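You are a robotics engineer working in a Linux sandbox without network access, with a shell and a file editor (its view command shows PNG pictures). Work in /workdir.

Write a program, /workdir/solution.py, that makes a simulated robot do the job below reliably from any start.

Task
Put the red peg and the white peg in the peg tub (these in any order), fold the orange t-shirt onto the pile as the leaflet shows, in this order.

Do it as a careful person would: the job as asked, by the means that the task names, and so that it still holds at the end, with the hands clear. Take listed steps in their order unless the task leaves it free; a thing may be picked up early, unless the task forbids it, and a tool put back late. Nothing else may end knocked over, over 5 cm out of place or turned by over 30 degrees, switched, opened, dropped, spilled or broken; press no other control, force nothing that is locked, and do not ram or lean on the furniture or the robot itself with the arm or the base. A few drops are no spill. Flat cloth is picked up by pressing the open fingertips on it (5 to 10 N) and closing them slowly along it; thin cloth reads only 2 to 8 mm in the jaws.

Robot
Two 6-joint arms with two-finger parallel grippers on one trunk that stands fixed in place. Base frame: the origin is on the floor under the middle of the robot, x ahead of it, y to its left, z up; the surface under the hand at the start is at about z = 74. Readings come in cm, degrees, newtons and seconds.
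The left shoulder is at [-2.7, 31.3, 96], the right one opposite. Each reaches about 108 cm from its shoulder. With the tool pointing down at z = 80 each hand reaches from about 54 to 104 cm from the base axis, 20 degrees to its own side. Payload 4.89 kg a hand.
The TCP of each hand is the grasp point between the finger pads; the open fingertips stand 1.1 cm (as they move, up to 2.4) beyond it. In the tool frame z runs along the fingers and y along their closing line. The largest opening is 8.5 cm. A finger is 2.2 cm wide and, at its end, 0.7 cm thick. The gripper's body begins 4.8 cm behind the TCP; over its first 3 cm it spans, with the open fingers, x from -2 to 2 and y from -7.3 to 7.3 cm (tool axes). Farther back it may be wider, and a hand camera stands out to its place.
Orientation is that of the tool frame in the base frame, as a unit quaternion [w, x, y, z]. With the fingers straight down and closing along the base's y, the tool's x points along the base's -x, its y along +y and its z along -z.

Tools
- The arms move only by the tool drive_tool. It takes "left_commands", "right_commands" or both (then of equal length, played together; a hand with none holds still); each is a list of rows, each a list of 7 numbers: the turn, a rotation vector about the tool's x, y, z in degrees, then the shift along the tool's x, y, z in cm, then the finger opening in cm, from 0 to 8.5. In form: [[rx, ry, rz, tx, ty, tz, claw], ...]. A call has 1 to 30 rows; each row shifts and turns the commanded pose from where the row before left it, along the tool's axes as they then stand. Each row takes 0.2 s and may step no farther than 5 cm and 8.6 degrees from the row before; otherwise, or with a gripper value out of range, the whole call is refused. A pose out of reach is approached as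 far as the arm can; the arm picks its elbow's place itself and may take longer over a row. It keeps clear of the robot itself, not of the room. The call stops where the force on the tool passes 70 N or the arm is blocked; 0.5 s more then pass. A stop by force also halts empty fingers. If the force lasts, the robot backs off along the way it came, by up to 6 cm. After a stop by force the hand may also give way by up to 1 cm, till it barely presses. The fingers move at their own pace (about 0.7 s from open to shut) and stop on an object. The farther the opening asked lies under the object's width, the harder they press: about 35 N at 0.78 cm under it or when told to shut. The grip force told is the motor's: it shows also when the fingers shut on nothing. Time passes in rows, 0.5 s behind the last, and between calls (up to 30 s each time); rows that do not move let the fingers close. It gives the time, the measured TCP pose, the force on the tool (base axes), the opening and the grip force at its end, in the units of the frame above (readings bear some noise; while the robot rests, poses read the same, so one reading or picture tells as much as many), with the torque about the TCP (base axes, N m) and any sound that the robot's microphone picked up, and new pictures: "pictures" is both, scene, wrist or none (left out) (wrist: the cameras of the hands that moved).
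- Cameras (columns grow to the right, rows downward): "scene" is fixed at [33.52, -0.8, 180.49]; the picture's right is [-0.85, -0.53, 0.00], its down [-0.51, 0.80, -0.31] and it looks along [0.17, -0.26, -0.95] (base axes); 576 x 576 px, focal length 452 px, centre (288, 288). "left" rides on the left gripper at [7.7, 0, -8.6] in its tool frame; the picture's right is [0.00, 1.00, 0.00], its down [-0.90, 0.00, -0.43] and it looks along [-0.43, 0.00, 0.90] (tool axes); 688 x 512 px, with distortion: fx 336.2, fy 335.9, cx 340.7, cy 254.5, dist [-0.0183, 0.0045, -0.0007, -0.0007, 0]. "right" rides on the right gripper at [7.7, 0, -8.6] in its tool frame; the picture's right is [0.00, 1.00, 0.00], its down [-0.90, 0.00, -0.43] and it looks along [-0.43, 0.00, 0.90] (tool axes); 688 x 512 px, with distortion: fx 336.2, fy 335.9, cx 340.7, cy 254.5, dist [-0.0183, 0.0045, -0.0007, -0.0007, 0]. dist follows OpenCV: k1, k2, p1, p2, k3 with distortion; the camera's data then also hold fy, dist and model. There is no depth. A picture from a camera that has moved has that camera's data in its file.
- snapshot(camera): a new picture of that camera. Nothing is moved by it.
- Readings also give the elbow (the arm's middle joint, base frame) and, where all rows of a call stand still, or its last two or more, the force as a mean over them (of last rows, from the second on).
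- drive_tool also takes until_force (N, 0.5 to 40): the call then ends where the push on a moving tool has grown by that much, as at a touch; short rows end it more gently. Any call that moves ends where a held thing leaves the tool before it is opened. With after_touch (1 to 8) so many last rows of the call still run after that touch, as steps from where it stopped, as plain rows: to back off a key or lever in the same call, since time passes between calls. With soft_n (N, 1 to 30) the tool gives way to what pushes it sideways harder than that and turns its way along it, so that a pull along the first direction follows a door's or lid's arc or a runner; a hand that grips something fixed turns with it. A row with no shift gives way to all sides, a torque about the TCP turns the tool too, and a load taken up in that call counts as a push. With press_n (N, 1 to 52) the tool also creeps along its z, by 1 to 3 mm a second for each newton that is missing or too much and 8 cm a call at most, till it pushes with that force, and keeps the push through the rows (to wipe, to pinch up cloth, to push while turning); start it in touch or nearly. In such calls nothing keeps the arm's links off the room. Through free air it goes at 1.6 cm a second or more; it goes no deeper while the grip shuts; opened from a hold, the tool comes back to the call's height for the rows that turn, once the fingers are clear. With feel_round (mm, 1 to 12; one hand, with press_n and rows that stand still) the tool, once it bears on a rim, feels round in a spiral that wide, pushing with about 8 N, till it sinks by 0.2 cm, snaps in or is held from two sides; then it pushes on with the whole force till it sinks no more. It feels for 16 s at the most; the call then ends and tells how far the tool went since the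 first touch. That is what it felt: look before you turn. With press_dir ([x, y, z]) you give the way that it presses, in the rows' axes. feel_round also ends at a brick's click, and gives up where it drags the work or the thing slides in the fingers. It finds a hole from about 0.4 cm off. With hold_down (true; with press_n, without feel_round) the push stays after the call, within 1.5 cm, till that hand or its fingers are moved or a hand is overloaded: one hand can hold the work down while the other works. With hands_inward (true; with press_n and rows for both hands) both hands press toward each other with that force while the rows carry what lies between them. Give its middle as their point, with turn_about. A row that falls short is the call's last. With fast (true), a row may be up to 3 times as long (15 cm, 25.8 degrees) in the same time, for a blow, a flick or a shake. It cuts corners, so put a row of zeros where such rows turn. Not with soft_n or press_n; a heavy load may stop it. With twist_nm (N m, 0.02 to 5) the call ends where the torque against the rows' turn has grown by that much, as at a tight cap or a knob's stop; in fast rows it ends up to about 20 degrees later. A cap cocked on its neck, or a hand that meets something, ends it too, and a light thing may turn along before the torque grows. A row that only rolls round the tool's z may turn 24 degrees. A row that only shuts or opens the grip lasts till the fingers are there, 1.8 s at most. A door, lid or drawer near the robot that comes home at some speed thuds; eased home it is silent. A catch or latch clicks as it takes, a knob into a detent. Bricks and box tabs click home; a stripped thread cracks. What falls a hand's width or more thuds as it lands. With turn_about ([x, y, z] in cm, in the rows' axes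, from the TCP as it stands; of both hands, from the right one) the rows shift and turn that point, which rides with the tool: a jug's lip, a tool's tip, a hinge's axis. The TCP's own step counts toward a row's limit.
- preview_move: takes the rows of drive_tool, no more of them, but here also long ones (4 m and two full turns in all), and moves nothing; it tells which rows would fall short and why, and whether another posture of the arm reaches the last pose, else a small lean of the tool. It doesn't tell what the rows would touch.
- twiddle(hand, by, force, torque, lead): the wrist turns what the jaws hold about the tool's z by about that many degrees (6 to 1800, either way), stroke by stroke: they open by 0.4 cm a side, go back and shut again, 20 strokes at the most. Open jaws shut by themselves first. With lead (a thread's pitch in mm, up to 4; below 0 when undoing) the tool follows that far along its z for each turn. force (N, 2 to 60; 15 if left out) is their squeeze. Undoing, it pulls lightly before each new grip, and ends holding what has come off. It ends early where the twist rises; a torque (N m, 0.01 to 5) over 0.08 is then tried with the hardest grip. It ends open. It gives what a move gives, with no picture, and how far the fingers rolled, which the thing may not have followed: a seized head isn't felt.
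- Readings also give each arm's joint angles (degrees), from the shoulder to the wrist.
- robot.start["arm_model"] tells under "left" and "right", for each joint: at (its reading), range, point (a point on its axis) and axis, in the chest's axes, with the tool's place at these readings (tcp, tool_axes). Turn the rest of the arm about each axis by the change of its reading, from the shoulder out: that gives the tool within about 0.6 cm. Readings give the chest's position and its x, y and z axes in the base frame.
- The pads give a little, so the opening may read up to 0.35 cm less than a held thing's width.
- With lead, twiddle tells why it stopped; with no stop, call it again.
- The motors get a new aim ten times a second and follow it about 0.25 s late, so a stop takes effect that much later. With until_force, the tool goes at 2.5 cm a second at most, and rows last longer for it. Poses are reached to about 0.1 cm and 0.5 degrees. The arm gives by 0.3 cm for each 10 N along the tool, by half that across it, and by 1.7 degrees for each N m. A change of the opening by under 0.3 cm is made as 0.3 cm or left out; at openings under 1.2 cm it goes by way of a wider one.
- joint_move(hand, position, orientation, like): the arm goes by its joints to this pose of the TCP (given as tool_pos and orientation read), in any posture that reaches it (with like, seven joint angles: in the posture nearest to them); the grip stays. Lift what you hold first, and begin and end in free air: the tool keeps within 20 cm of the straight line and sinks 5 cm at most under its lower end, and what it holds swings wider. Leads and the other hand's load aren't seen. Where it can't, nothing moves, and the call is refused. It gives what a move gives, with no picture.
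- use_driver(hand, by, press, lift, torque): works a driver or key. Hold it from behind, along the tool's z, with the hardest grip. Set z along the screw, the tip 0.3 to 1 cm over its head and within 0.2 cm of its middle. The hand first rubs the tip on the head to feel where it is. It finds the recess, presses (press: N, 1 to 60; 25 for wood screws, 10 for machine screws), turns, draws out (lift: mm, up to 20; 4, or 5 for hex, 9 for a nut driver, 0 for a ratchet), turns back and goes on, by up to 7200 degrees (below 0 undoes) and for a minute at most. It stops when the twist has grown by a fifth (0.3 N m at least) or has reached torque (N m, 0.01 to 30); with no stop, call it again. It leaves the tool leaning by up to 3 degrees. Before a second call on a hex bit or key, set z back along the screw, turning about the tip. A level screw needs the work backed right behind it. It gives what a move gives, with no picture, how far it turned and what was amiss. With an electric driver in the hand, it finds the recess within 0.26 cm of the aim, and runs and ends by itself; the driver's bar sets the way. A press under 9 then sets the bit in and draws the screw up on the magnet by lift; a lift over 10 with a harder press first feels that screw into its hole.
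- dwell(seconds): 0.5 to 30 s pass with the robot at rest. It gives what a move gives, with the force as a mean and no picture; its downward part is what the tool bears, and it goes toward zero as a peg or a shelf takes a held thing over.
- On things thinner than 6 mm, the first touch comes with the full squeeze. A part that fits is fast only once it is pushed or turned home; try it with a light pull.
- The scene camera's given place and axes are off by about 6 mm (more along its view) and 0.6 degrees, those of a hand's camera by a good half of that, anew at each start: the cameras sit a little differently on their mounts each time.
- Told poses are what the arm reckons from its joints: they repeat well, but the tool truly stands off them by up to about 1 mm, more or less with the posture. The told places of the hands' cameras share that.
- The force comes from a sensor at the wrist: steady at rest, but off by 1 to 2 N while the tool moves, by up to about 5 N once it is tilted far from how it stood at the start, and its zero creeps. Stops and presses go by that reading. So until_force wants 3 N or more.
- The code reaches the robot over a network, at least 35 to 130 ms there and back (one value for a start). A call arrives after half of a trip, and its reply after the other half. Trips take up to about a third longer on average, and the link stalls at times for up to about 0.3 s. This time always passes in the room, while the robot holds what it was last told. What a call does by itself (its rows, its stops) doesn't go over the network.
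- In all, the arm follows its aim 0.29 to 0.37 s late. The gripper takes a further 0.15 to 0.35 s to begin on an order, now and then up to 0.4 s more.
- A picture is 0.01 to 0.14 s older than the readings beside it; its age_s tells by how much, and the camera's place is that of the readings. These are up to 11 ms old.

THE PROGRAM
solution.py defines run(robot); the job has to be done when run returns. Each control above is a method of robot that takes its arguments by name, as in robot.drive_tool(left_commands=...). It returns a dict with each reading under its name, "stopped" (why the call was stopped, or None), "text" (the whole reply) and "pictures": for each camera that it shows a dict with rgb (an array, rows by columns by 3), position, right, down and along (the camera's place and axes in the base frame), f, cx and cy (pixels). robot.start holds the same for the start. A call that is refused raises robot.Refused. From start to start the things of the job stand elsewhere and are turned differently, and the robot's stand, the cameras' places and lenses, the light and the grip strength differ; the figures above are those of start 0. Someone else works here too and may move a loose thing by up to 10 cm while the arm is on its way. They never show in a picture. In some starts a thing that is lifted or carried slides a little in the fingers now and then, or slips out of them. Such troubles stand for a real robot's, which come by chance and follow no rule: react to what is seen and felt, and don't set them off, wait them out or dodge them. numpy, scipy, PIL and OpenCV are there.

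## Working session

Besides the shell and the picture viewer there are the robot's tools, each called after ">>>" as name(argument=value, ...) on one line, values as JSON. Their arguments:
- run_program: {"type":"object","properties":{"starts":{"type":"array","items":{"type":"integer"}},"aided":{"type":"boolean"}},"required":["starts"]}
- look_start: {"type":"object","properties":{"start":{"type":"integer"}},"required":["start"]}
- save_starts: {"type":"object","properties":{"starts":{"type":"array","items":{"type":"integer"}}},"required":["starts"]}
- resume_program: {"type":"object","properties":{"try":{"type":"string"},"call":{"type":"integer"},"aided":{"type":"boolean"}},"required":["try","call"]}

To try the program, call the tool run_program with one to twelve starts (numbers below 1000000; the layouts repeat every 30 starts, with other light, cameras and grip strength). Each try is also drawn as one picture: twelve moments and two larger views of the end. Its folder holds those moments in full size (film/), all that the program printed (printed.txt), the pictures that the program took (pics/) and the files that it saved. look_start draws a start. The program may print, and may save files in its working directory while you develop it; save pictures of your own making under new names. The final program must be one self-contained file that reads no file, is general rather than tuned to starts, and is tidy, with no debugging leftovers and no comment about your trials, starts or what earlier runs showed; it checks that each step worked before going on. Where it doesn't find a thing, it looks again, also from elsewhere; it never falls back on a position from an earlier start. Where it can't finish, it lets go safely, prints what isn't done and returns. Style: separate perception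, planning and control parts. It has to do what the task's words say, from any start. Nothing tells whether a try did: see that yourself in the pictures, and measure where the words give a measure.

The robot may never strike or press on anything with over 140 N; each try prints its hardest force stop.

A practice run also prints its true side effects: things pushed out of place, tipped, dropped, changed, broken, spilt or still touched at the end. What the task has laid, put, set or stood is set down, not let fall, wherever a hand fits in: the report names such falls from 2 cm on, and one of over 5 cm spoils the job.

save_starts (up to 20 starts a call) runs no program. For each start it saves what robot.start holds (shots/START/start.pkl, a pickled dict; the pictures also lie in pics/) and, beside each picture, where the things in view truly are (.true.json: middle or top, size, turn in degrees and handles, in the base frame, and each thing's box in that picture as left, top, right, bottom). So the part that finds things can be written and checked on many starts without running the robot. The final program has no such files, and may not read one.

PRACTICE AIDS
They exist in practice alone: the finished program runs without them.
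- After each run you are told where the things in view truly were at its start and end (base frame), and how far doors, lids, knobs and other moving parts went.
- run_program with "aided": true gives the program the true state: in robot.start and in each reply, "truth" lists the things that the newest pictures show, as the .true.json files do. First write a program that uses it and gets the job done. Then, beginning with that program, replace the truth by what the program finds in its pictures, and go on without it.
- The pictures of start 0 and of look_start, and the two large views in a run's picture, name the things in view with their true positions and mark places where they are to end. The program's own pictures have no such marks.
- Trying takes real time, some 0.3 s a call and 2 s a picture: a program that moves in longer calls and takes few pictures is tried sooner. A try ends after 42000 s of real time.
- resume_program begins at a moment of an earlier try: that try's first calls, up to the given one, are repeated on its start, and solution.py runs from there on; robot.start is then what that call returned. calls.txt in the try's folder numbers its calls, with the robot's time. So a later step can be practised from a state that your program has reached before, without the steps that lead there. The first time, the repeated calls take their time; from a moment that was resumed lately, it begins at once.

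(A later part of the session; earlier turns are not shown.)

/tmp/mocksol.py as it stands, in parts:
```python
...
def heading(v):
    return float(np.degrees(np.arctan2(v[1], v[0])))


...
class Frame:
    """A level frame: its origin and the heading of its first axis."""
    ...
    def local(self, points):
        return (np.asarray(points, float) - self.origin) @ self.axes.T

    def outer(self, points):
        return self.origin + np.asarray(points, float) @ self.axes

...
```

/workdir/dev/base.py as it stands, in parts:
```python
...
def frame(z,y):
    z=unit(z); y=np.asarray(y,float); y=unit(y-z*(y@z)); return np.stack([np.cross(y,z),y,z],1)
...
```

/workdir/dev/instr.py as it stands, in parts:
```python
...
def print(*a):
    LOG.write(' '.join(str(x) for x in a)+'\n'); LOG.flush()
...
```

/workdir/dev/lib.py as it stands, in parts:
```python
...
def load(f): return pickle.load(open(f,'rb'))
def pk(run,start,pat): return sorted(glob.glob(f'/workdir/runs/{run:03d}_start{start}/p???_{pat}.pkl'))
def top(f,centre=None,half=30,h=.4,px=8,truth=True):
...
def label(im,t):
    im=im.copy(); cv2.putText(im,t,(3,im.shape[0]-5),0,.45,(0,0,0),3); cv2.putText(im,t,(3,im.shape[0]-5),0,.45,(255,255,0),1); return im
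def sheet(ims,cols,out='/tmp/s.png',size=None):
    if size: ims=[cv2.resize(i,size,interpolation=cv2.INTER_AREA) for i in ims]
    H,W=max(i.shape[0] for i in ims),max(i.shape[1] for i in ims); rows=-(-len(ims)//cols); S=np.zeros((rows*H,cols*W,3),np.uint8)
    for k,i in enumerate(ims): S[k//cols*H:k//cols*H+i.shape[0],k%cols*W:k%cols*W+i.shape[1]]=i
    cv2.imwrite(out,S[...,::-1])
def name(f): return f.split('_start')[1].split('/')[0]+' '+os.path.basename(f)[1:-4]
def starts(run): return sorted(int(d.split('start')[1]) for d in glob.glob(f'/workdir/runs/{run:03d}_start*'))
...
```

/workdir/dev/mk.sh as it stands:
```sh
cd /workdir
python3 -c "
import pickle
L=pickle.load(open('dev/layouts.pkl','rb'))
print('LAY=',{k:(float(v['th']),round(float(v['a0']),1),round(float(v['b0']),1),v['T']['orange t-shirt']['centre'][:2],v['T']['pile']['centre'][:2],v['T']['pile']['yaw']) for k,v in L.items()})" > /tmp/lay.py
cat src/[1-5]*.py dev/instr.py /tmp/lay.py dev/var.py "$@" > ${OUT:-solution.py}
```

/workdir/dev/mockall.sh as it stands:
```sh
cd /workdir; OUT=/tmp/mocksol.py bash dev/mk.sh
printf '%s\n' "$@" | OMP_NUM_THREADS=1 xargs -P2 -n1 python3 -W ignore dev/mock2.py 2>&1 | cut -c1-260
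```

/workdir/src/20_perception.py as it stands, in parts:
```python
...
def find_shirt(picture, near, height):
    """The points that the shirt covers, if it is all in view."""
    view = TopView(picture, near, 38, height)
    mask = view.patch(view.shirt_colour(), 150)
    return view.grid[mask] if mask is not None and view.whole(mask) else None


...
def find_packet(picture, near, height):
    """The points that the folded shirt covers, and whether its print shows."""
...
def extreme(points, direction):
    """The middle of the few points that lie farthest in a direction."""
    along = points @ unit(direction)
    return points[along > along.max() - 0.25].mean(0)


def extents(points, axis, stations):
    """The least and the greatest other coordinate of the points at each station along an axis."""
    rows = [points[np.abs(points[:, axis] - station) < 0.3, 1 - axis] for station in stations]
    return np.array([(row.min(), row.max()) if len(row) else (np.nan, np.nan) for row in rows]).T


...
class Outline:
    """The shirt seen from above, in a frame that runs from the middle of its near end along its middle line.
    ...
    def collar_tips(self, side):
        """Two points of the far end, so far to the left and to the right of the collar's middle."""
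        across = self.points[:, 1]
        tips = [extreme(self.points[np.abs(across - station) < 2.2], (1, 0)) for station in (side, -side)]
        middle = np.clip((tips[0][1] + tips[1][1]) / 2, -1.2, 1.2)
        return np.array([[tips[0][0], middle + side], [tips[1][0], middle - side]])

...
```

```bash
cd /workdir; cat > /tmp/t3.py <<'E'
from lib import *
import re
for run in (14,15):
  for s in starts(run):
    fs=[f for f in pk(run,s,'s5_*')]
    if not fs: continue
    row=[]; last=None
    for f in fs+pk(run,s,'s6_*')[:1]:
        p=load(f); T=p['truth'].get('orange t-shirt')
        if T is None: continue
        C=np.array(T['own_corners'])[:,:2]
        if last is not None and np.abs(C-last).max()<1: continue
        last=C
        r=find_packet(p,T['centre'][:2],1.3+4.2*(T['centre'][2]>3.5))
        if r is None: continue
        ang=heading(T['neck'][:2]-T['centre'][:2])
        try: o=Outline(r[0],ang,19)
        except Trouble: continue
        tips=o.collar_tips(6.1)[:,0]
        row.append(f"up={int(r[1])} len {o.length:.1f} tips {tips.round(1)} hem {o.frame.local(C[:2])[:,0].round(1)} neck {o.frame.local(T['neck'][:2]).round(1)} z {T['top_z']}")
    print(s,*row,sep='\n    ')
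E
dev/py /tmp/t3.py; bash dev/mockall.sh 12 1
```

```text
180
    up=0 len 22.2 tips [22.  21.9] hem [20.9 19.9] neck [21.5  1.9] z 77.7
    up=0 len 20.7 tips [20.6 20.5] hem [20.4 19.6] neck [17.6  4. ] z 79.1
    up=0 len 24.6 tips [24.4 24.3] hem [22.2 24. ] neck [14.6 -8.1] z 83.6
181
    up=0 len 21.5 tips [21.1 20.6] hem [19.9 18.6] neck [21.   3.1] z 78.9
    up=0 len 21.0 tips [20.9 20.6] hem [ 6.7 14.6] neck [19.1 -1.7] z 83.3
    up=0 len 24.5 tips [22.2 23.6] hem [12.5 18.9] neck [20.3  5.9] z 85.1
    up=0 len 23.3 tips [21.9 23.2] hem [3.4 4.9] neck [20.7  4.4] z 85.0
    up=0 len 23.5 tips [21.4 22.8] hem [8.1 1.4] neck [21.7  3.9] z 84.0
    up=0 len 22.8 tips [22.6 20.5] hem [ 2.5 -0. ] neck [20.8  0.5] z 85.0
182
    up=0 len 21.5 tips [21.2 21.3] hem [21.2 18.8] neck [20.7 -0.6] z 78.8
    up=1 len 22.6 tips [21.8 22.4] hem [19.3 17.3] neck [22.6 -0.2] z 82.1
184
    up=0 len 22.5 tips [22.4 22. ] hem [20.6 20.2] neck [21.8  1.7] z 77.9
    up=1 len 23.4 tips [23.1 23.1] hem [16.2 12.6] neck [22.3 -1.7] z 82.2
186
    up=0 len 23.0 tips [22.6 22.3] hem [16.8 20.6] neck [21.7  1.1] z 80.3
    up=1 len 24.6 tips [23.4 24.5] hem [15.  17.3] neck [23.5 -0.7] z 78.0
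    up=1 len 24.0 tips [23.1 23.2] hem [15.7 18.5] neck [22.9 -2.3] z 82.1
187
    up=0 len 19.2 tips [17.5 18.7] hem [8.7 3.8] neck [17.5  2.2] z 81.0
    up=1 len 24.9 tips [24.8 21.3] hem [-4.  11.2] neck [16.4  2.7] z 85.7
190
    up=0 len 22.2 tips [21.9 21.9] hem [21.1 21.1] neck [21.8  0.5] z 77.5
    up=0 len 22.8 tips [22.7 22.7] hem [19.9 22.9] neck [15.9 -6.9] z 81.4
    up=0 len 31.3 tips [28.2 26.9] hem [0.9 8.6] neck [29.6  0.9] z 82.5
    up=0 len 28.5 tips [24.5 28. ] hem [9.7 3.4] neck [26.7 -2.4] z 82.2
    up=1 len 25.9 tips [24.9 25.8] hem [2.6 8.4] neck [24.4 -0. ] z 83.1
193
    up=0 len 22.3 tips [22.2 22. ] hem [20.2 20.7] neck [22.1 -0.2] z 77.7
    up=1 len 21.4 tips [20.8 21.2] hem [19.9 20.3] neck [19.8 -0.2] z 77.6
    up=1 len 21.5 tips [20.8 21.3] hem [20.4 21.7] neck [20.5 -0.8] z 81.8
194
    up=0 len 22.5 tips [22.3 21.9] hem [18.5 18.9] neck [20.9 -0.8] z 79.3
    up=0 len 22.4 tips [20.1 22.2] hem [13. 20.] neck [16.1 -4.3] z 85.3
197
    up=0 len 22.1 tips [21.9 21.9] hem [19.5 20.4] neck [22.1 -0.8] z 78.8
    up=0 len 21.3 tips [21.2 21.1] hem [20.  20.1] neck [20.5  0.3] z 77.7
    up=1 len 21.0 tips [20.4 20.8] hem [19.6 19.7] neck [19.3  0.7] z 81.8
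205
    up=0 len 21.6 tips [21.4 20.3] hem [20.  21.8] neck [20.   2.3] z 77.9
    up=1 len 21.9 tips [19.9 21.7] hem [17.4 19.7] neck [15.6 -2.8] z 82.8
209
    up=0 len 21.4 tips [21.3 21.2] hem [20.2 19.9] neck [20.4 -0.4] z 78.5
    up=1 len 23.3 tips [23.2 22.6] hem [20.3 16.9] neck [22.3 -1.8] z 81.6
210
    up=0 len 23.7 tips [23. 23.] hem [19.1 19.6] neck [23.2  4.7] z 79.1
    up=0 len 20.4 tips [19.9 19.9] hem [18.3 17.7] neck [16.9 -5.1] z 78.7
    up=0 len 25.4 tips [24.7 23.6] hem [20.5  1.5] neck [24.3  4.8] z 82.5
    up=0 len 21.2 tips [20.6 20.7] hem [19.2  2.6] neck [18.2 -6.1] z 78.9
    up=0 len 22.2 tips [21.8 21.3] hem [18.8  0.9] neck [20.5  6. ] z 84.6
    up=0 len 21.2 tips [19.4 21.1] hem [21.4  6.3] neck [18.9 -6.1] z 79.3
211
    up=0 len 22.6 tips [22.1 21.7] hem [18. 18.] neck [22.2  2.4] z 78.6
    up=1 len 20.8 tips [19.1 20.6] hem [17.4 19.2] neck [16.6 -2.1] z 82.5
212
    up=0 len 21.8 tips [21.7 21.3] hem [19.  19.3] neck [21.1 -0.5] z 79.8
    up=1 len 22.1 tips [21.2 22. ] hem [17.  21.8] neck [19.6 -0. ] z 81.5
214
    up=0 len 23.4 tips [23. 22.] hem [18.8 20.3] neck [22.5  3.5] z 77.9
    up=1 len 21.9 tips [20.  21.8] hem [17.3 20. ] neck [19.7 -3.1] z 82.1
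217
    up=0 len 22.0 tips [21.3 20.6] hem [17.7 20.1] neck [20.9  2.6] z 78.3
    up=1 len 21.0 tips [20.1 20.9] hem [16.9 20.7] neck [18.8 -3.7] z 82.1
220
    up=0 len 21.0 tips [20.9 20.9] hem [18.8 19.5] neck [20.2  0.6] z 78.2
    up=0 len 23.6 tips [23.4 21.2] hem [11.2 20.9] neck [18.1 -1.8] z 83.9
    up=0 len 24.9 tips [24.7 23.4] hem [23.8 24.6] neck [18.3  4.6] z 82.7
    up=0 len 23.6 tips [21.3 23.1] hem [ 3.4 15. ] neck [17.   2.6] z 84.5
    up=0 len 28.0 tips [26.6 27.1] hem [21.9 26.8] neck [18.1  6.2] z 82.5
222
    up=0 len 23.4 tips [23.2 23.1] hem [19.4 20.4] neck [22.5  0.3] z 79.7
    up=1 len 20.7 tips [19.5 20.6] hem [16.7 18.5] neck [19.1  0.1] z 78.6
    up=1 len 21.7 tips [20.9 21.6] hem [18.5 19.3] neck [20.6  0.2] z 82.2
227
    up=0 len 22.7 tips [22.6 22. ] hem [17.6 20. ] neck [21.9  1.7] z 78.9
    up=0 len 22.1 tips [21.4 21.6] hem [17.1 19.7] neck [20.8  2.5] z 77.7
    up=1 len 20.8 tips [19.4 20.7] hem [16.4 19.9] neck [19.4 -1.7] z 83.2
230
    up=0 len 22.4 tips [22.3 22.2] hem [20.4 19. ] neck [21.   0.5] z 78.6
    up=0 len 21.5 tips [21.4 21. ] hem [20.2 18.8] neck [21. -0.] z 78.7
236
    up=0 len 21.4 tips [21. 21.] hem [20.1 19.7] neck [20.5 -2.2] z 78.0
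    up=0 len 21.1 tips [20.5 21. ] hem [20.7 20.1] neck [20.4 -3. ] z 77.9
    up=1 len 21.1 tips [20.9 19.4] hem [20.1 18.4] neck [16.9  2.6] z 82.9
239
    up=0 len 21.9 tips [21.5 21.4] hem [20.4 18.9] neck [21.8  1.5] z 78.9
    up=1 len 20.2 tips [20.1 19.1] hem [18.7  7.2] neck [18.8 -2.1] z 83.1
1 t 235 cpu 133 peg:0.1 peg:0.1 s1:18.7 s2:81.7 s2:NONE s3:8.3 s3:75.2/60 s3:1.9 s4:6.4 s5:46.8(8.9s) s5:110.0(32.2s) s5:70.8/30(12.3s) s5:137.9/30(17.9s) s5:115.1(19.0s) s5:54.8 s5:46.8(8.8s) 
     STRIP nan 
     STRIP nan 
     FOLD [2.2, -9.9] 0.2 offset nan each []
12 t 250 cpu 160 peg:1.7 peg:0.7 s1:3.8 s2:24.1 s2:13.4 s3:5.2 s3:13.3 s4:4.8 s5:63.4(57.7s) s5:41.8(8.3s) s5:26.9 s5:78.6/30(28.3s) s5:24.8 s5:23.3 s5:67.0(21.8s) s5:15.7 s5:40.2 s5:23.3 s5:21.2 s5:21.2 
     STRIP nan 
     STRIP nan 
     FOLD [13.9, 34.3] -89.5 offset nan each [] 
     FOLD [3.1, -10.7] 5.1 offset nan each []
```

```bash
cd /workdir; cat > /tmp/t4.py <<'E'
from lib import *
ims=[]
for run,s in ((15,211),(15,212),(15,214),(15,217),(15,222),(15,227),(15,236),(14,182),(14,184),(14,193),(14,197),(14,209)):
    for f in pk(run,s,'s5_*'):
        p=load(f); T=p['truth'].get('orange t-shirt')
        if T is not None and T['centre'][2]>3.5: break
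    ims.append(label(top(f,centre=p['truth']['pile']['centre'][:2],half=15,h=5.3,px=13,truth=False),name(f)+f" z{T['top_z']}"))
sheet(ims,4)
E
dev/py /tmp/t4.py
```

```text
(no output)
```

View /tmp/s.png

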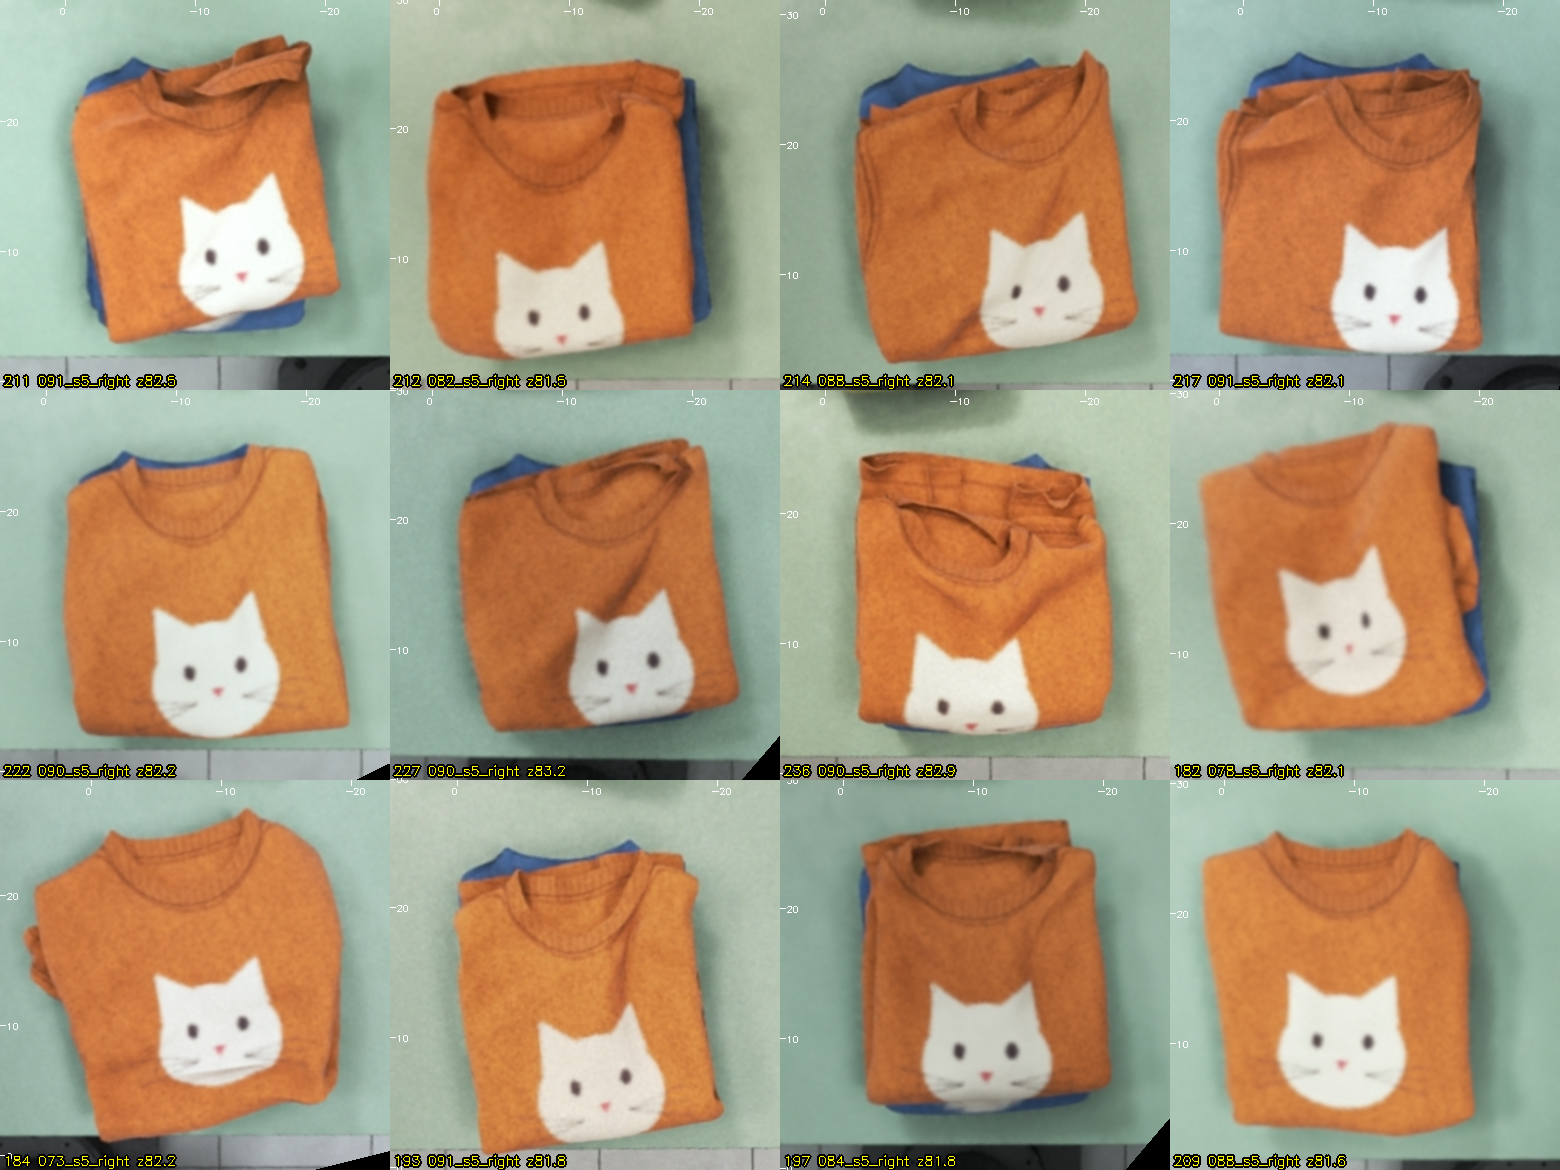

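```bash
cd /workdir; cat > /tmp/t5.py <<'E'
from lib import *
import re
nan=np.nan
for run in (14,15):
  for s in starts(run):
    log=open(f'/workdir/runs/{run:03d}_start{s}/log.txt').read(); row=[]; last=None
    for m in re.finditer(r'picture (\d+) (s3t?|s4) (\w+)\n.*\nMEAS s\w+ (\[.*?\]) (\S+) len (\S+) \n\s+left (\[.*?\]) \n\s+right (\[.*?\])|plan (s3t|s3|s4) \S+ cost',log):
        if m.group(9): row.append('<'+m.group(9)+'>'); continue
        p=load(f'/workdir/runs/{run:03d}_start{s}/p{int(m.group(1)):03d}_{m.group(2)}_{m.group(3)}.pkl'); T=p['truth'].get('orange t-shirt')
        if not T: continue
        C=np.array(T['own_corners'])
        if last is not None and np.abs(C-last).max()<.5: continue
        last=C; F=Frame(np.array(eval(m.group(4))),float(m.group(5))); n=F.local(T['neck'][:2]); L,Rr=np.array(eval(m.group(7))),np.array(eval(m.group(8)))
        k=-2 if float(m.group(6))<30 else 8
        try: row.append(f"n{n[1]:+.1f} L{L[k]-n[1]:.1f} R{n[1]-Rr[k]:.1f}")
        except IndexError: pass
    print(s,' '.join(re.sub(r'(<\w+> )\1+',r'\1',' '.join(row)+' ').split()))
E
dev/py /tmp/t5.py
```

```text
180 n+0.7 L21.2 R23.6 <s3> n+0.6 L21.6 R10.4 <s3> n+1.4 L7.5 R11.1 <s4> n+1.9 L7.3 R11.3
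181 n+0.1 L22.7 R20.8 <s3> n-0.6 L23.7 R9.9 <s3> n+0.4 L7.5 R11.3 <s4> n+3.2 L6.5 R12.9
182 n-0.3 L18.1 R18.3 <s3> n+0.6 L19.9 R9.0 <s3> n+1.2 L10.0 R9.9 <s3> n+1.1 L10.4 R10.0 <s3t> n+1.2 L10.6 R9.9 <s4> n-1.0 L11.3 R9.2
184 n-0.2 L20.9 R19.3 <s3> n+0.1 L21.2 R10.0 <s3> n+0.2 L7.7 R10.5 <s4> n+1.5 L7.7 R10.5
186 n+1.2 L17.5 R18.8 <s3> n+1.2 L18.3 R9.4 <s3> n+0.2 L9.3 R9.1 <s4> n+1.3 L8.7 R11.4
187 n-0.2 L18.5 R18.5 <s3> n-0.1 L17.2 R10.7 <s3t> n+0.3 L16.7 R9.4 <s3> n+2.3 L6.4 R10.3 <s4> n+2.3 L7.5 R12.8
190 n-0.7 L24.8 R22.6 <s3> n-0.8 L25.0 R8.2 <s3> n-1.5 L8.9 R8.3 <s4> n+0.5 L8.9 R9.9
193 n-0.1 L21.2 R18.4 <s3> n-0.2 L21.8 R8.0 <s3> n-1.1 L10.0 R7.9 <s4> n-1.3 L10.0 R7.8 <s4> n-0.3 L9.5 R8.8
194 n-0.4 L19.2 R18.0 <s3> n-1.1 L20.0 R8.2 <s3> n-1.0 L10.8 R8.2 <s4> n-0.8 L10.7 R8.9
197 n-0.2 L22.9 R20.3 <s3> n-0.4 L23.3 R7.3 <s3> n-0.1 L10.2 R7.8 <s4> n-1.0 L10.3 R8.3
205 n+0.2 L23.9 R21.3 <s3> n-0.1 L24.6 R10.2 <s3> n+1.6 L6.6 R10.6 <s3t> n+0.8 L7.1 R10.4 <s4> n+2.3 L7.2 R11.6
209 n-0.9 L22.5 R17.2 <s3> n-2.0 L25.9 R7.5 <s3> n-0.5 L23.5 R8.0 <s3> n-0.7 L10.1 R8.5 <s4> n-0.4 L9.6 R8.8
210 n+3.1 L14.7 R20.5 <s3> n+3.8 L14.4 R13.7 <s3t> n+3.4 L13.3 R14.0 <s3> n+4.7 L5.1 R14.3 <s4> n+4.7 L5.0 R14.4
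211 n-0.2 L20.3 R21.9 <s3> n-0.2 L22.8 R9.9 <s3> n-0.0 L22.7 R10.0 <s3> n-0.5 L24.0 R9.7 <s3> n+1.6 L6.7 R11.7 <s4> n+2.6 L6.7 R12.1
212 n-1.5 L23.8 R18.2 <s3> n+0.4 L22.5 R8.4 <s3> n+3.1 L8.5 R9.9 <s3t> n+2.6 L8.7 R9.9 <s4> n-0.1 L9.1 R9.1
214 n+0.8 L20.6 R23.4 <s3> n+0.6 L21.4 R11.2 <s3t> n+0.8 L21.2 R8.6 <s3> n+3.4 L6.6 R14.0 <s3t> n+4.3 L5.1 R14.3 <s3t> n+4.8 L5.0 R14.7 <s4> n+3.6 L6.3 R13.3
217 n+0.8 L16.5 R20.4 <s3> n+0.5 L17.3 R12.1 <s3t> n+1.2 L16.6 R9.6 <s3> n+1.0 L8.3 R10.9 <s3t> n+1.2 L6.1 R11.3 <s4> n+2.5 L6.6 R11.6
220 n-0.2 L19.5 R18.9 <s3> n-0.7 L20.4 R8.4 <s3> n-0.6 L9.1 R8.3 <s4> n+0.5 L8.5 R9.3
222 n+0.8 L19.9 R20.3 <s3> n+0.7 L20.3 R10.2 <s3> n+1.1 L8.3 R10.3 <s4> n+0.7 L9.4 R10.4
227 n-0.1 L21.3 R22.8 <s3> n+0.2 L21.8 R11.1 <s3t> n+1.5 L20.4 R9.4 <s3> n+0.7 L8.3 R11.3 <s4> n+1.5 L8.3 R11.2
230 n+0.1 L20.4 R17.8 <s3> n-0.2 L20.8 R9.4 <s3> n+0.5 L7.8 R9.7 <s4> n+0.5 L8.4 R9.4
235 
236 n-0.7 L20.1 R18.5 <s3> n-0.6 L20.3 R7.0 <s3> n-2.4 L11.7 R6.5 <s4> n-2.4 L11.9 R7.1
239 n-0.7 L21.1 R19.6 <s3> n-0.0 L23.2 R10.3 <s3> n+0.8 L10.4 R11.6 <s3t> n+1.3 L9.2 R12.0 <s3t> n+1.1 L9.6 R11.8 <s4> n-0.5 L10.1 R11.3 <s4> n+1.7 L9.0 R12.5
```

```bash
cd /workdir; cat > /tmp/t6.py <<'E'
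from lib import *
import re
nan=np.nan; data=[]
for run in (13,14,15):
  for s in starts(run):
    log=open(f'/workdir/runs/{run:03d}_start{s}/log.txt').read(); last=None; k=0
    for m in re.finditer(r'picture (\d+) (s3t?|s4) (\w+)\n.*\nMEAS s\w+ (\[.*?\]) (\S+) len (\S+) \n\s+left (\[.*?\]) \n\s+right (\[.*?\])',log):
        f=f'/workdir/runs/{run:03d}_start{s}/p{int(m.group(1)):03d}_{m.group(2)}_{m.group(3)}.pkl'
        p=load(f); T=p['truth'].get('orange t-shirt')
        if not T or float(m.group(6))<30: continue
        C=np.array(T['own_corners'])
        if last is not None and np.abs(C-last).max()<.5: continue
        last=C; F=Frame(np.array(eval(m.group(4))),float(m.group(5))); n=F.local(T['neck'][:2]); L,Rr=np.array(eval(m.group(7))),np.array(eval(m.group(8)))
        pts=find_shirt(p,T['centre'][:2],.5)
        if pts is None: continue
        data.append(dict(s=s,f=f,F=(F.origin,F.angle),n=n,pts=F.local(pts),st=int(L[7]<14)+int(Rr[7]>-14)))
pickle.dump(data,open('/tmp/neck.pkl','wb'))
ims=[]
for st in (0,1):
  for d in [d for d in data if d['st']==st and d['s']>=190][:18]:
    F=Frame(*d['F']); c=F.outer([38,0]); im=top(d['f'],centre=c,half=13,h=.5,px=10)[40:190]; ims.append(label(im,f"{d['s']} n={d['n'][1]:.1f}"))
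sheet(ims,6)
E
dev/py /tmp/t6.py
```

```text
(no output)
```

View /tmp/s.png

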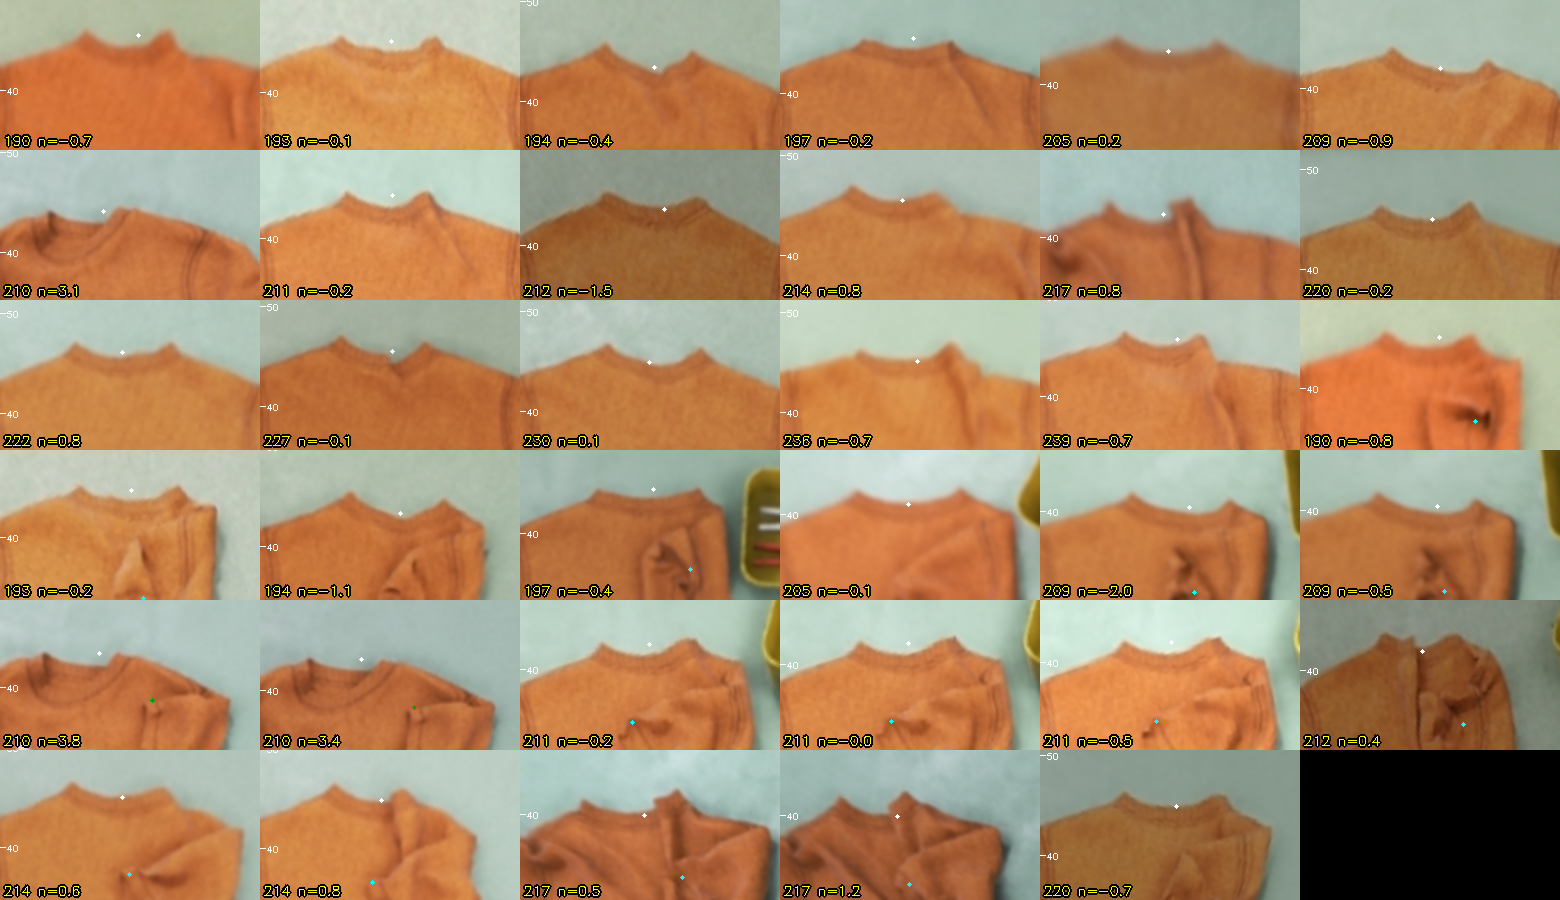

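```bash
cd /workdir; cat > /tmp/t7.py <<'E'
from lib import *
data=pickle.load(open('/tmp/neck.pkl','rb'))
def collar_middle(points):
    stations=np.arange(-9,9.1,.25)
    far=extents(points,1,stations)[1]
    far=np.nan_to_num(far,nan=np.nanmin(far))
    at=lambda b:np.interp(b,stations,far)
    mids=np.arange(-2.5,2.6,.1)
    sc=[]
    for half in (3.9,4.2,4.5,4.8):
        sc.append(sum(at(mids+s*half)-at(mids+s*(half-2))/2-np.maximum(at(mids+s*(half+1.6)),at(mids+s*half)-1.6)/2 for s in (1,-1)))
    sc=np.array(sc); w=np.exp(6*(sc-sc.max()))
    return (w*mids).sum()/w.sum(),sc.max()
for st in (0,1,2):
    E=np.array([(d['s'],d['n'][1],*collar_middle(d['pts'])) for d in data if d['st']==st]); e=E[:,2]-E[:,1]
    print(st,len(E),'n mean/sd',E[:,1].mean().round(2),E[:,1].std().round(2),'err median',np.median(e).round(2),'sd',e.std().round(2),'mad',(1.48*np.median(abs(e-np.median(e)))).round(2),'score',np.percentile(E[:,3],[5,25,50]).round(1))
    print('  ',[(int(s),round(n,1),round(m,1),round(c,1)) for (s,n,m,c),x in zip(E.tolist(),e) if abs(x-np.median(e))>.8])
E
dev/py /tmp/t7.py
```

```text
0 34 n mean/sd -0.04 0.94 err median 0.28 sd 1.16 mad 0.84 score [1.2 1.8 1.9]
   [(151, -1.3, -0.0, 2.5), (164, 0.2, -1.1, 1.9), (182, -0.3, -0.9, 1.6), (187, -0.2, -1.0, 1.7), (190, -0.7, 0.5, 2.2), (210, 3.1, -2.1, 0.9), (212, -1.5, -0.3, 1.7), (217, 0.8, 2.3, 2.4), (236, -0.7, 0.4, 1.7), (239, -0.7, 0.9, 1.9)]
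1 46 n mean/sd 0.09 1.09 err median 0.01 sd 1.24 mad 0.76 score [1.1 1.7 1.8]
   [(150, -0.4, 0.5, 1.9), (151, -1.5, -0.3, 2.3), (164, -0.9, -2.0, 1.8), (164, -0.0, -2.1, 1.3), (182, 0.6, -0.3, 1.7), (187, 0.3, -0.6, 1.9), (190, -0.8, 0.4, 2.0), (209, -2.0, -1.1, 1.9), (209, -0.5, 0.4, 1.6), (210, 3.8, -1.9, 0.6), (210, 3.4, -0.4, 0.4), (214, 0.8, 2.2, 1.9), (217, 0.5, 1.9, 2.1), (217, 1.2, 2.0, 1.1), (236, -0.6, 0.4, 1.7), (239, -0.0, 1.2, 1.8)]
2 56 n mean/sd 0.79 1.6 err median -0.01 sd 1.37 mad 0.72 score [0.6 1.5 1.7]
   [(150, -0.9, 0.1, 1.9), (150, 0.3, 1.3, 2.0), (150, -0.3, 0.7, 2.1), (151, -1.2, -0.0, 2.3), (151, -1.4, -0.3, 2.2), (175, 4.2, 1.0, 0.5), (182, 1.2, 0.4, 1.7), (190, -1.5, -0.6, 1.9), (210, 4.7, -1.4, 0.7), (212, 3.1, 0.4, 0.5), (214, 3.4, 2.2, 0.9), (214, 4.3, 1.9, 0.6), (214, 4.8, -0.0, 0.2), (217, 1.0, 2.4, 1.9), (217, 1.2, 2.4, 2.8), (239, 0.8, 2.3, 2.3), (239, 1.3, 2.4, 2.2), (239, 1.1, 2.2, 1.9), (239, -0.5, 0.6, 1.9)]
```

```bash
cd /workdir; cat >> /tmp/t7.py <<'E'
for st in (0,1):
    E=np.array([(d['s'],d['n'][1],*collar_middle(d['pts'])) for d in data if d['st']==st and d['s'] not in (210,175)])
    k=np.polyfit(E[:,2],E[:,1],1); print(st,'fit',k.round(2),'sd n',E[:,1].std().round(2),'resid',(E[:,1]-np.polyval(k,E[:,2])).std().round(2))
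# final offset against features of the flat state
rows=[]
for s in sorted({d['s'] for d in data}):
    D=[d for d in data if d['s']==s]; a=[d for d in D if d['st']==0]; b=[d for d in D if d['st']==1]
    if not a or not b or s in (210,175): continue
    a,b=a[0],b[0]; r=-np.nanmedian(extents(b['pts'],0,np.arange(31,37.))[0]); 
    rows.append((s,collar_middle(a['pts'])[0],a['n'][1],a['pts'][:,1].min(),a['pts'][:,1].max(),extreme(a['pts'],(0,-1))[0],r,r+b['n'][1],r+collar_middle(b['pts'])[0]))
R=np.array(rows); np.set_printoptions(suppress=True,linewidth=150); print(R.round(1)); print(R.mean(0).round(2),R.std(0).round(2)); print(np.corrcoef(R[:,1:].T).round(2))
E
dev/py /tmp/t7.py | tail -48
```

```text
0 34 n mean/sd -0.04 0.94 err median 0.28 sd 1.16 mad 0.84 score [1.2 1.8 1.9]
   [(151, -1.3, -0.0, 2.5), (164, 0.2, -1.1, 1.9), (182, -0.3, -0.9, 1.6), (187, -0.2, -1.0, 1.7), (190, -0.7, 0.5, 2.2), (210, 3.1, -2.1, 0.9), (212, -1.5, -0.3, 1.7), (217, 0.8, 2.3, 2.4), (236, -0.7, 0.4, 1.7), (239, -0.7, 0.9, 1.9)]
1 46 n mean/sd 0.09 1.09 err median 0.01 sd 1.24 mad 0.76 score [1.1 1.7 1.8]
   [(150, -0.4, 0.5, 1.9), (151, -1.5, -0.3, 2.3), (164, -0.9, -2.0, 1.8), (164, -0.0, -2.1, 1.3), (182, 0.6, -0.3, 1.7), (187, 0.3, -0.6, 1.9), (190, -0.8, 0.4, 2.0), (209, -2.0, -1.1, 1.9), (209, -0.5, 0.4, 1.6), (210, 3.8, -1.9, 0.6), (210, 3.4, -0.4, 0.4), (214, 0.8, 2.2, 1.9), (217, 0.5, 1.9, 2.1), (217, 1.2, 2.0, 1.1), (236, -0.6, 0.4, 1.7), (239, -0.0, 1.2, 1.8)]
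2 56 n mean/sd 0.79 1.6 err median -0.01 sd 1.37 mad 0.72 score [0.6 1.5 1.7]
   [(150, -0.9, 0.1, 1.9), (150, 0.3, 1.3, 2.0), (150, -0.3, 0.7, 2.1), (151, -1.2, -0.0, 2.3), (151, -1.4, -0.3, 2.2), (175, 4.2, 1.0, 0.5), (182, 1.2, 0.4, 1.7), (190, -1.5, -0.6, 1.9), (210, 4.7, -1.4, 0.7), (212, 3.1, 0.4, 0.5), (214, 3.4, 2.2, 0.9), (214, 4.3, 1.9, 0.6), (214, 4.8, -0.0, 0.2), (217, 1.0, 2.4, 1.9), (217, 1.2, 2.4, 2.8), (239, 0.8, 2.3, 2.3), (239, 1.3, 2.4, 2.2), (239, 1.1, 2.2, 1.9), (239, -0.5, 0.6, 1.9)]
0 fit [ 0.53 -0.28] sd n 0.74 resid 0.56
1 fit [ 0.55 -0.13] sd n 0.8 resid 0.55
[[150.    0.4  -0.6 -22.8  22.2  33.2   9.8   9.4  10.3]
 [151.   -0.   -1.3 -20.   20.2  32.9   9.3   7.8   9. ]
 [152.   -1.   -1.4 -22.1  20.7  29.8   8.    7.6   7.4]
 [163.    0.6   0.4 -22.9  22.5  31.8   9.5   9.6   9.4]
 [164.   -1.1   0.2 -23.4  20.9  30.   11.3  10.4   9.3]
 [167.   -0.1   0.1 -22.4  21.4  32.4   9.6   8.5   7.9]
 [168.   -1.8  -1.9 -21.9  17.9  31.5  13.1  10.9  10.8]
 [170.    0.4   0.7 -19.3  24.   32.8   9.6   9.6   9.2]
 [179.    0.6   0.4 -20.7  21.3  29.7  10.4  10.9  10.6]
 [180.    0.4   0.7 -23.5  23.1  32.3   9.7  10.3   9.8]
 [181.   -0.2   0.1 -23.4  23.8  30.4  10.5   9.9   9.6]
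 [182.   -0.9  -0.3 -18.9  18.1  30.9   8.5   9.1   8.1]
 [184.    0.5  -0.2 -20.8  22.2  31.8   9.9  10.   10.8]
 [186.    1.8   1.2 -17.9  20.3  32.2   8.1   9.3  10. ]
 [187.   -1.   -0.2 -21.4  19.6  28.2  10.9  10.7  10. ]
 [190.    0.5  -0.7 -23.6  24.2  35.2   9.    8.2   9.4]
 [193.    0.4  -0.1 -19.1  22.   29.2   8.2   8.    8.4]
 [194.    0.3  -0.4 -19.4  19.3  30.1   9.    8.    8.4]
 [197.    0.4  -0.2 -20.5  23.9  33.    7.8   7.4   7.9]
 [205.    0.3   0.2 -22.4  23.9  30.9  10.3  10.2   9.9]
 [209.   -0.9  -0.9 -18.7  23.3  31.8   9.5   7.5   8.4]
 [211.    0.4  -0.2 -23.5  20.3  31.8   9.9   9.7  10. ]
 [212.   -0.3  -1.5 -20.2  23.6  31.6   7.8   8.3   8.2]
 [214.    1.6   0.8 -22.7  22.9  33.   10.4  11.1  11.6]
 [217.    2.3   0.8 -20.4  17.4  32.1  11.5  12.   13.4]
 [220.    0.5  -0.2 -19.9  20.7  30.3   9.    8.3   8.7]
 [222.    0.8   0.8 -21.7  21.5  31.9   9.4  10.    9.9]
 [227.    1.   -0.1 -22.9  23.5  34.1  10.8  11.   11.4]
 [230.   -0.2   0.1 -18.2  22.7  31.4   9.5   9.3   8.8]
 [236.    0.4  -0.7 -20.4  20.4  31.5   7.5   6.9   8. ]
 [239.    0.9  -0.7 -20.4  20.4  34.   10.3  10.2  11.4]]
[192.9    0.22  -0.16 -21.14  21.55  31.66   9.62   9.36   9.56] [25.3   0.87  0.73  1.7   1.88  1.5   1.21  1.29  1.32]
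[[ 1.    0.63  0.05  0.1   0.43 -0.13  0.25  0.52]
 [ 0.63  1.   -0.02  0.15  0.    0.08  0.47  0.36]
 [ 0.05 -0.02  1.   -0.25 -0.19 -0.41 -0.35 -0.25]
 [ 0.1   0.15 -0.25  1.    0.33 -0.24 -0.17 -0.19]
 [ 0.43  0.   -0.19  0.33  1.   -0.    0.02  0.29]
 [-0.13  0.08 -0.41 -0.24 -0.    1.    0.81  0.71]
 [ 0.25  0.47 -0.35 -0.17  0.02  0.81  1.    0.87]
 [ 0.52  0.36 -0.25 -0.19  0.29  0.71  0.87  1.  ]]
```

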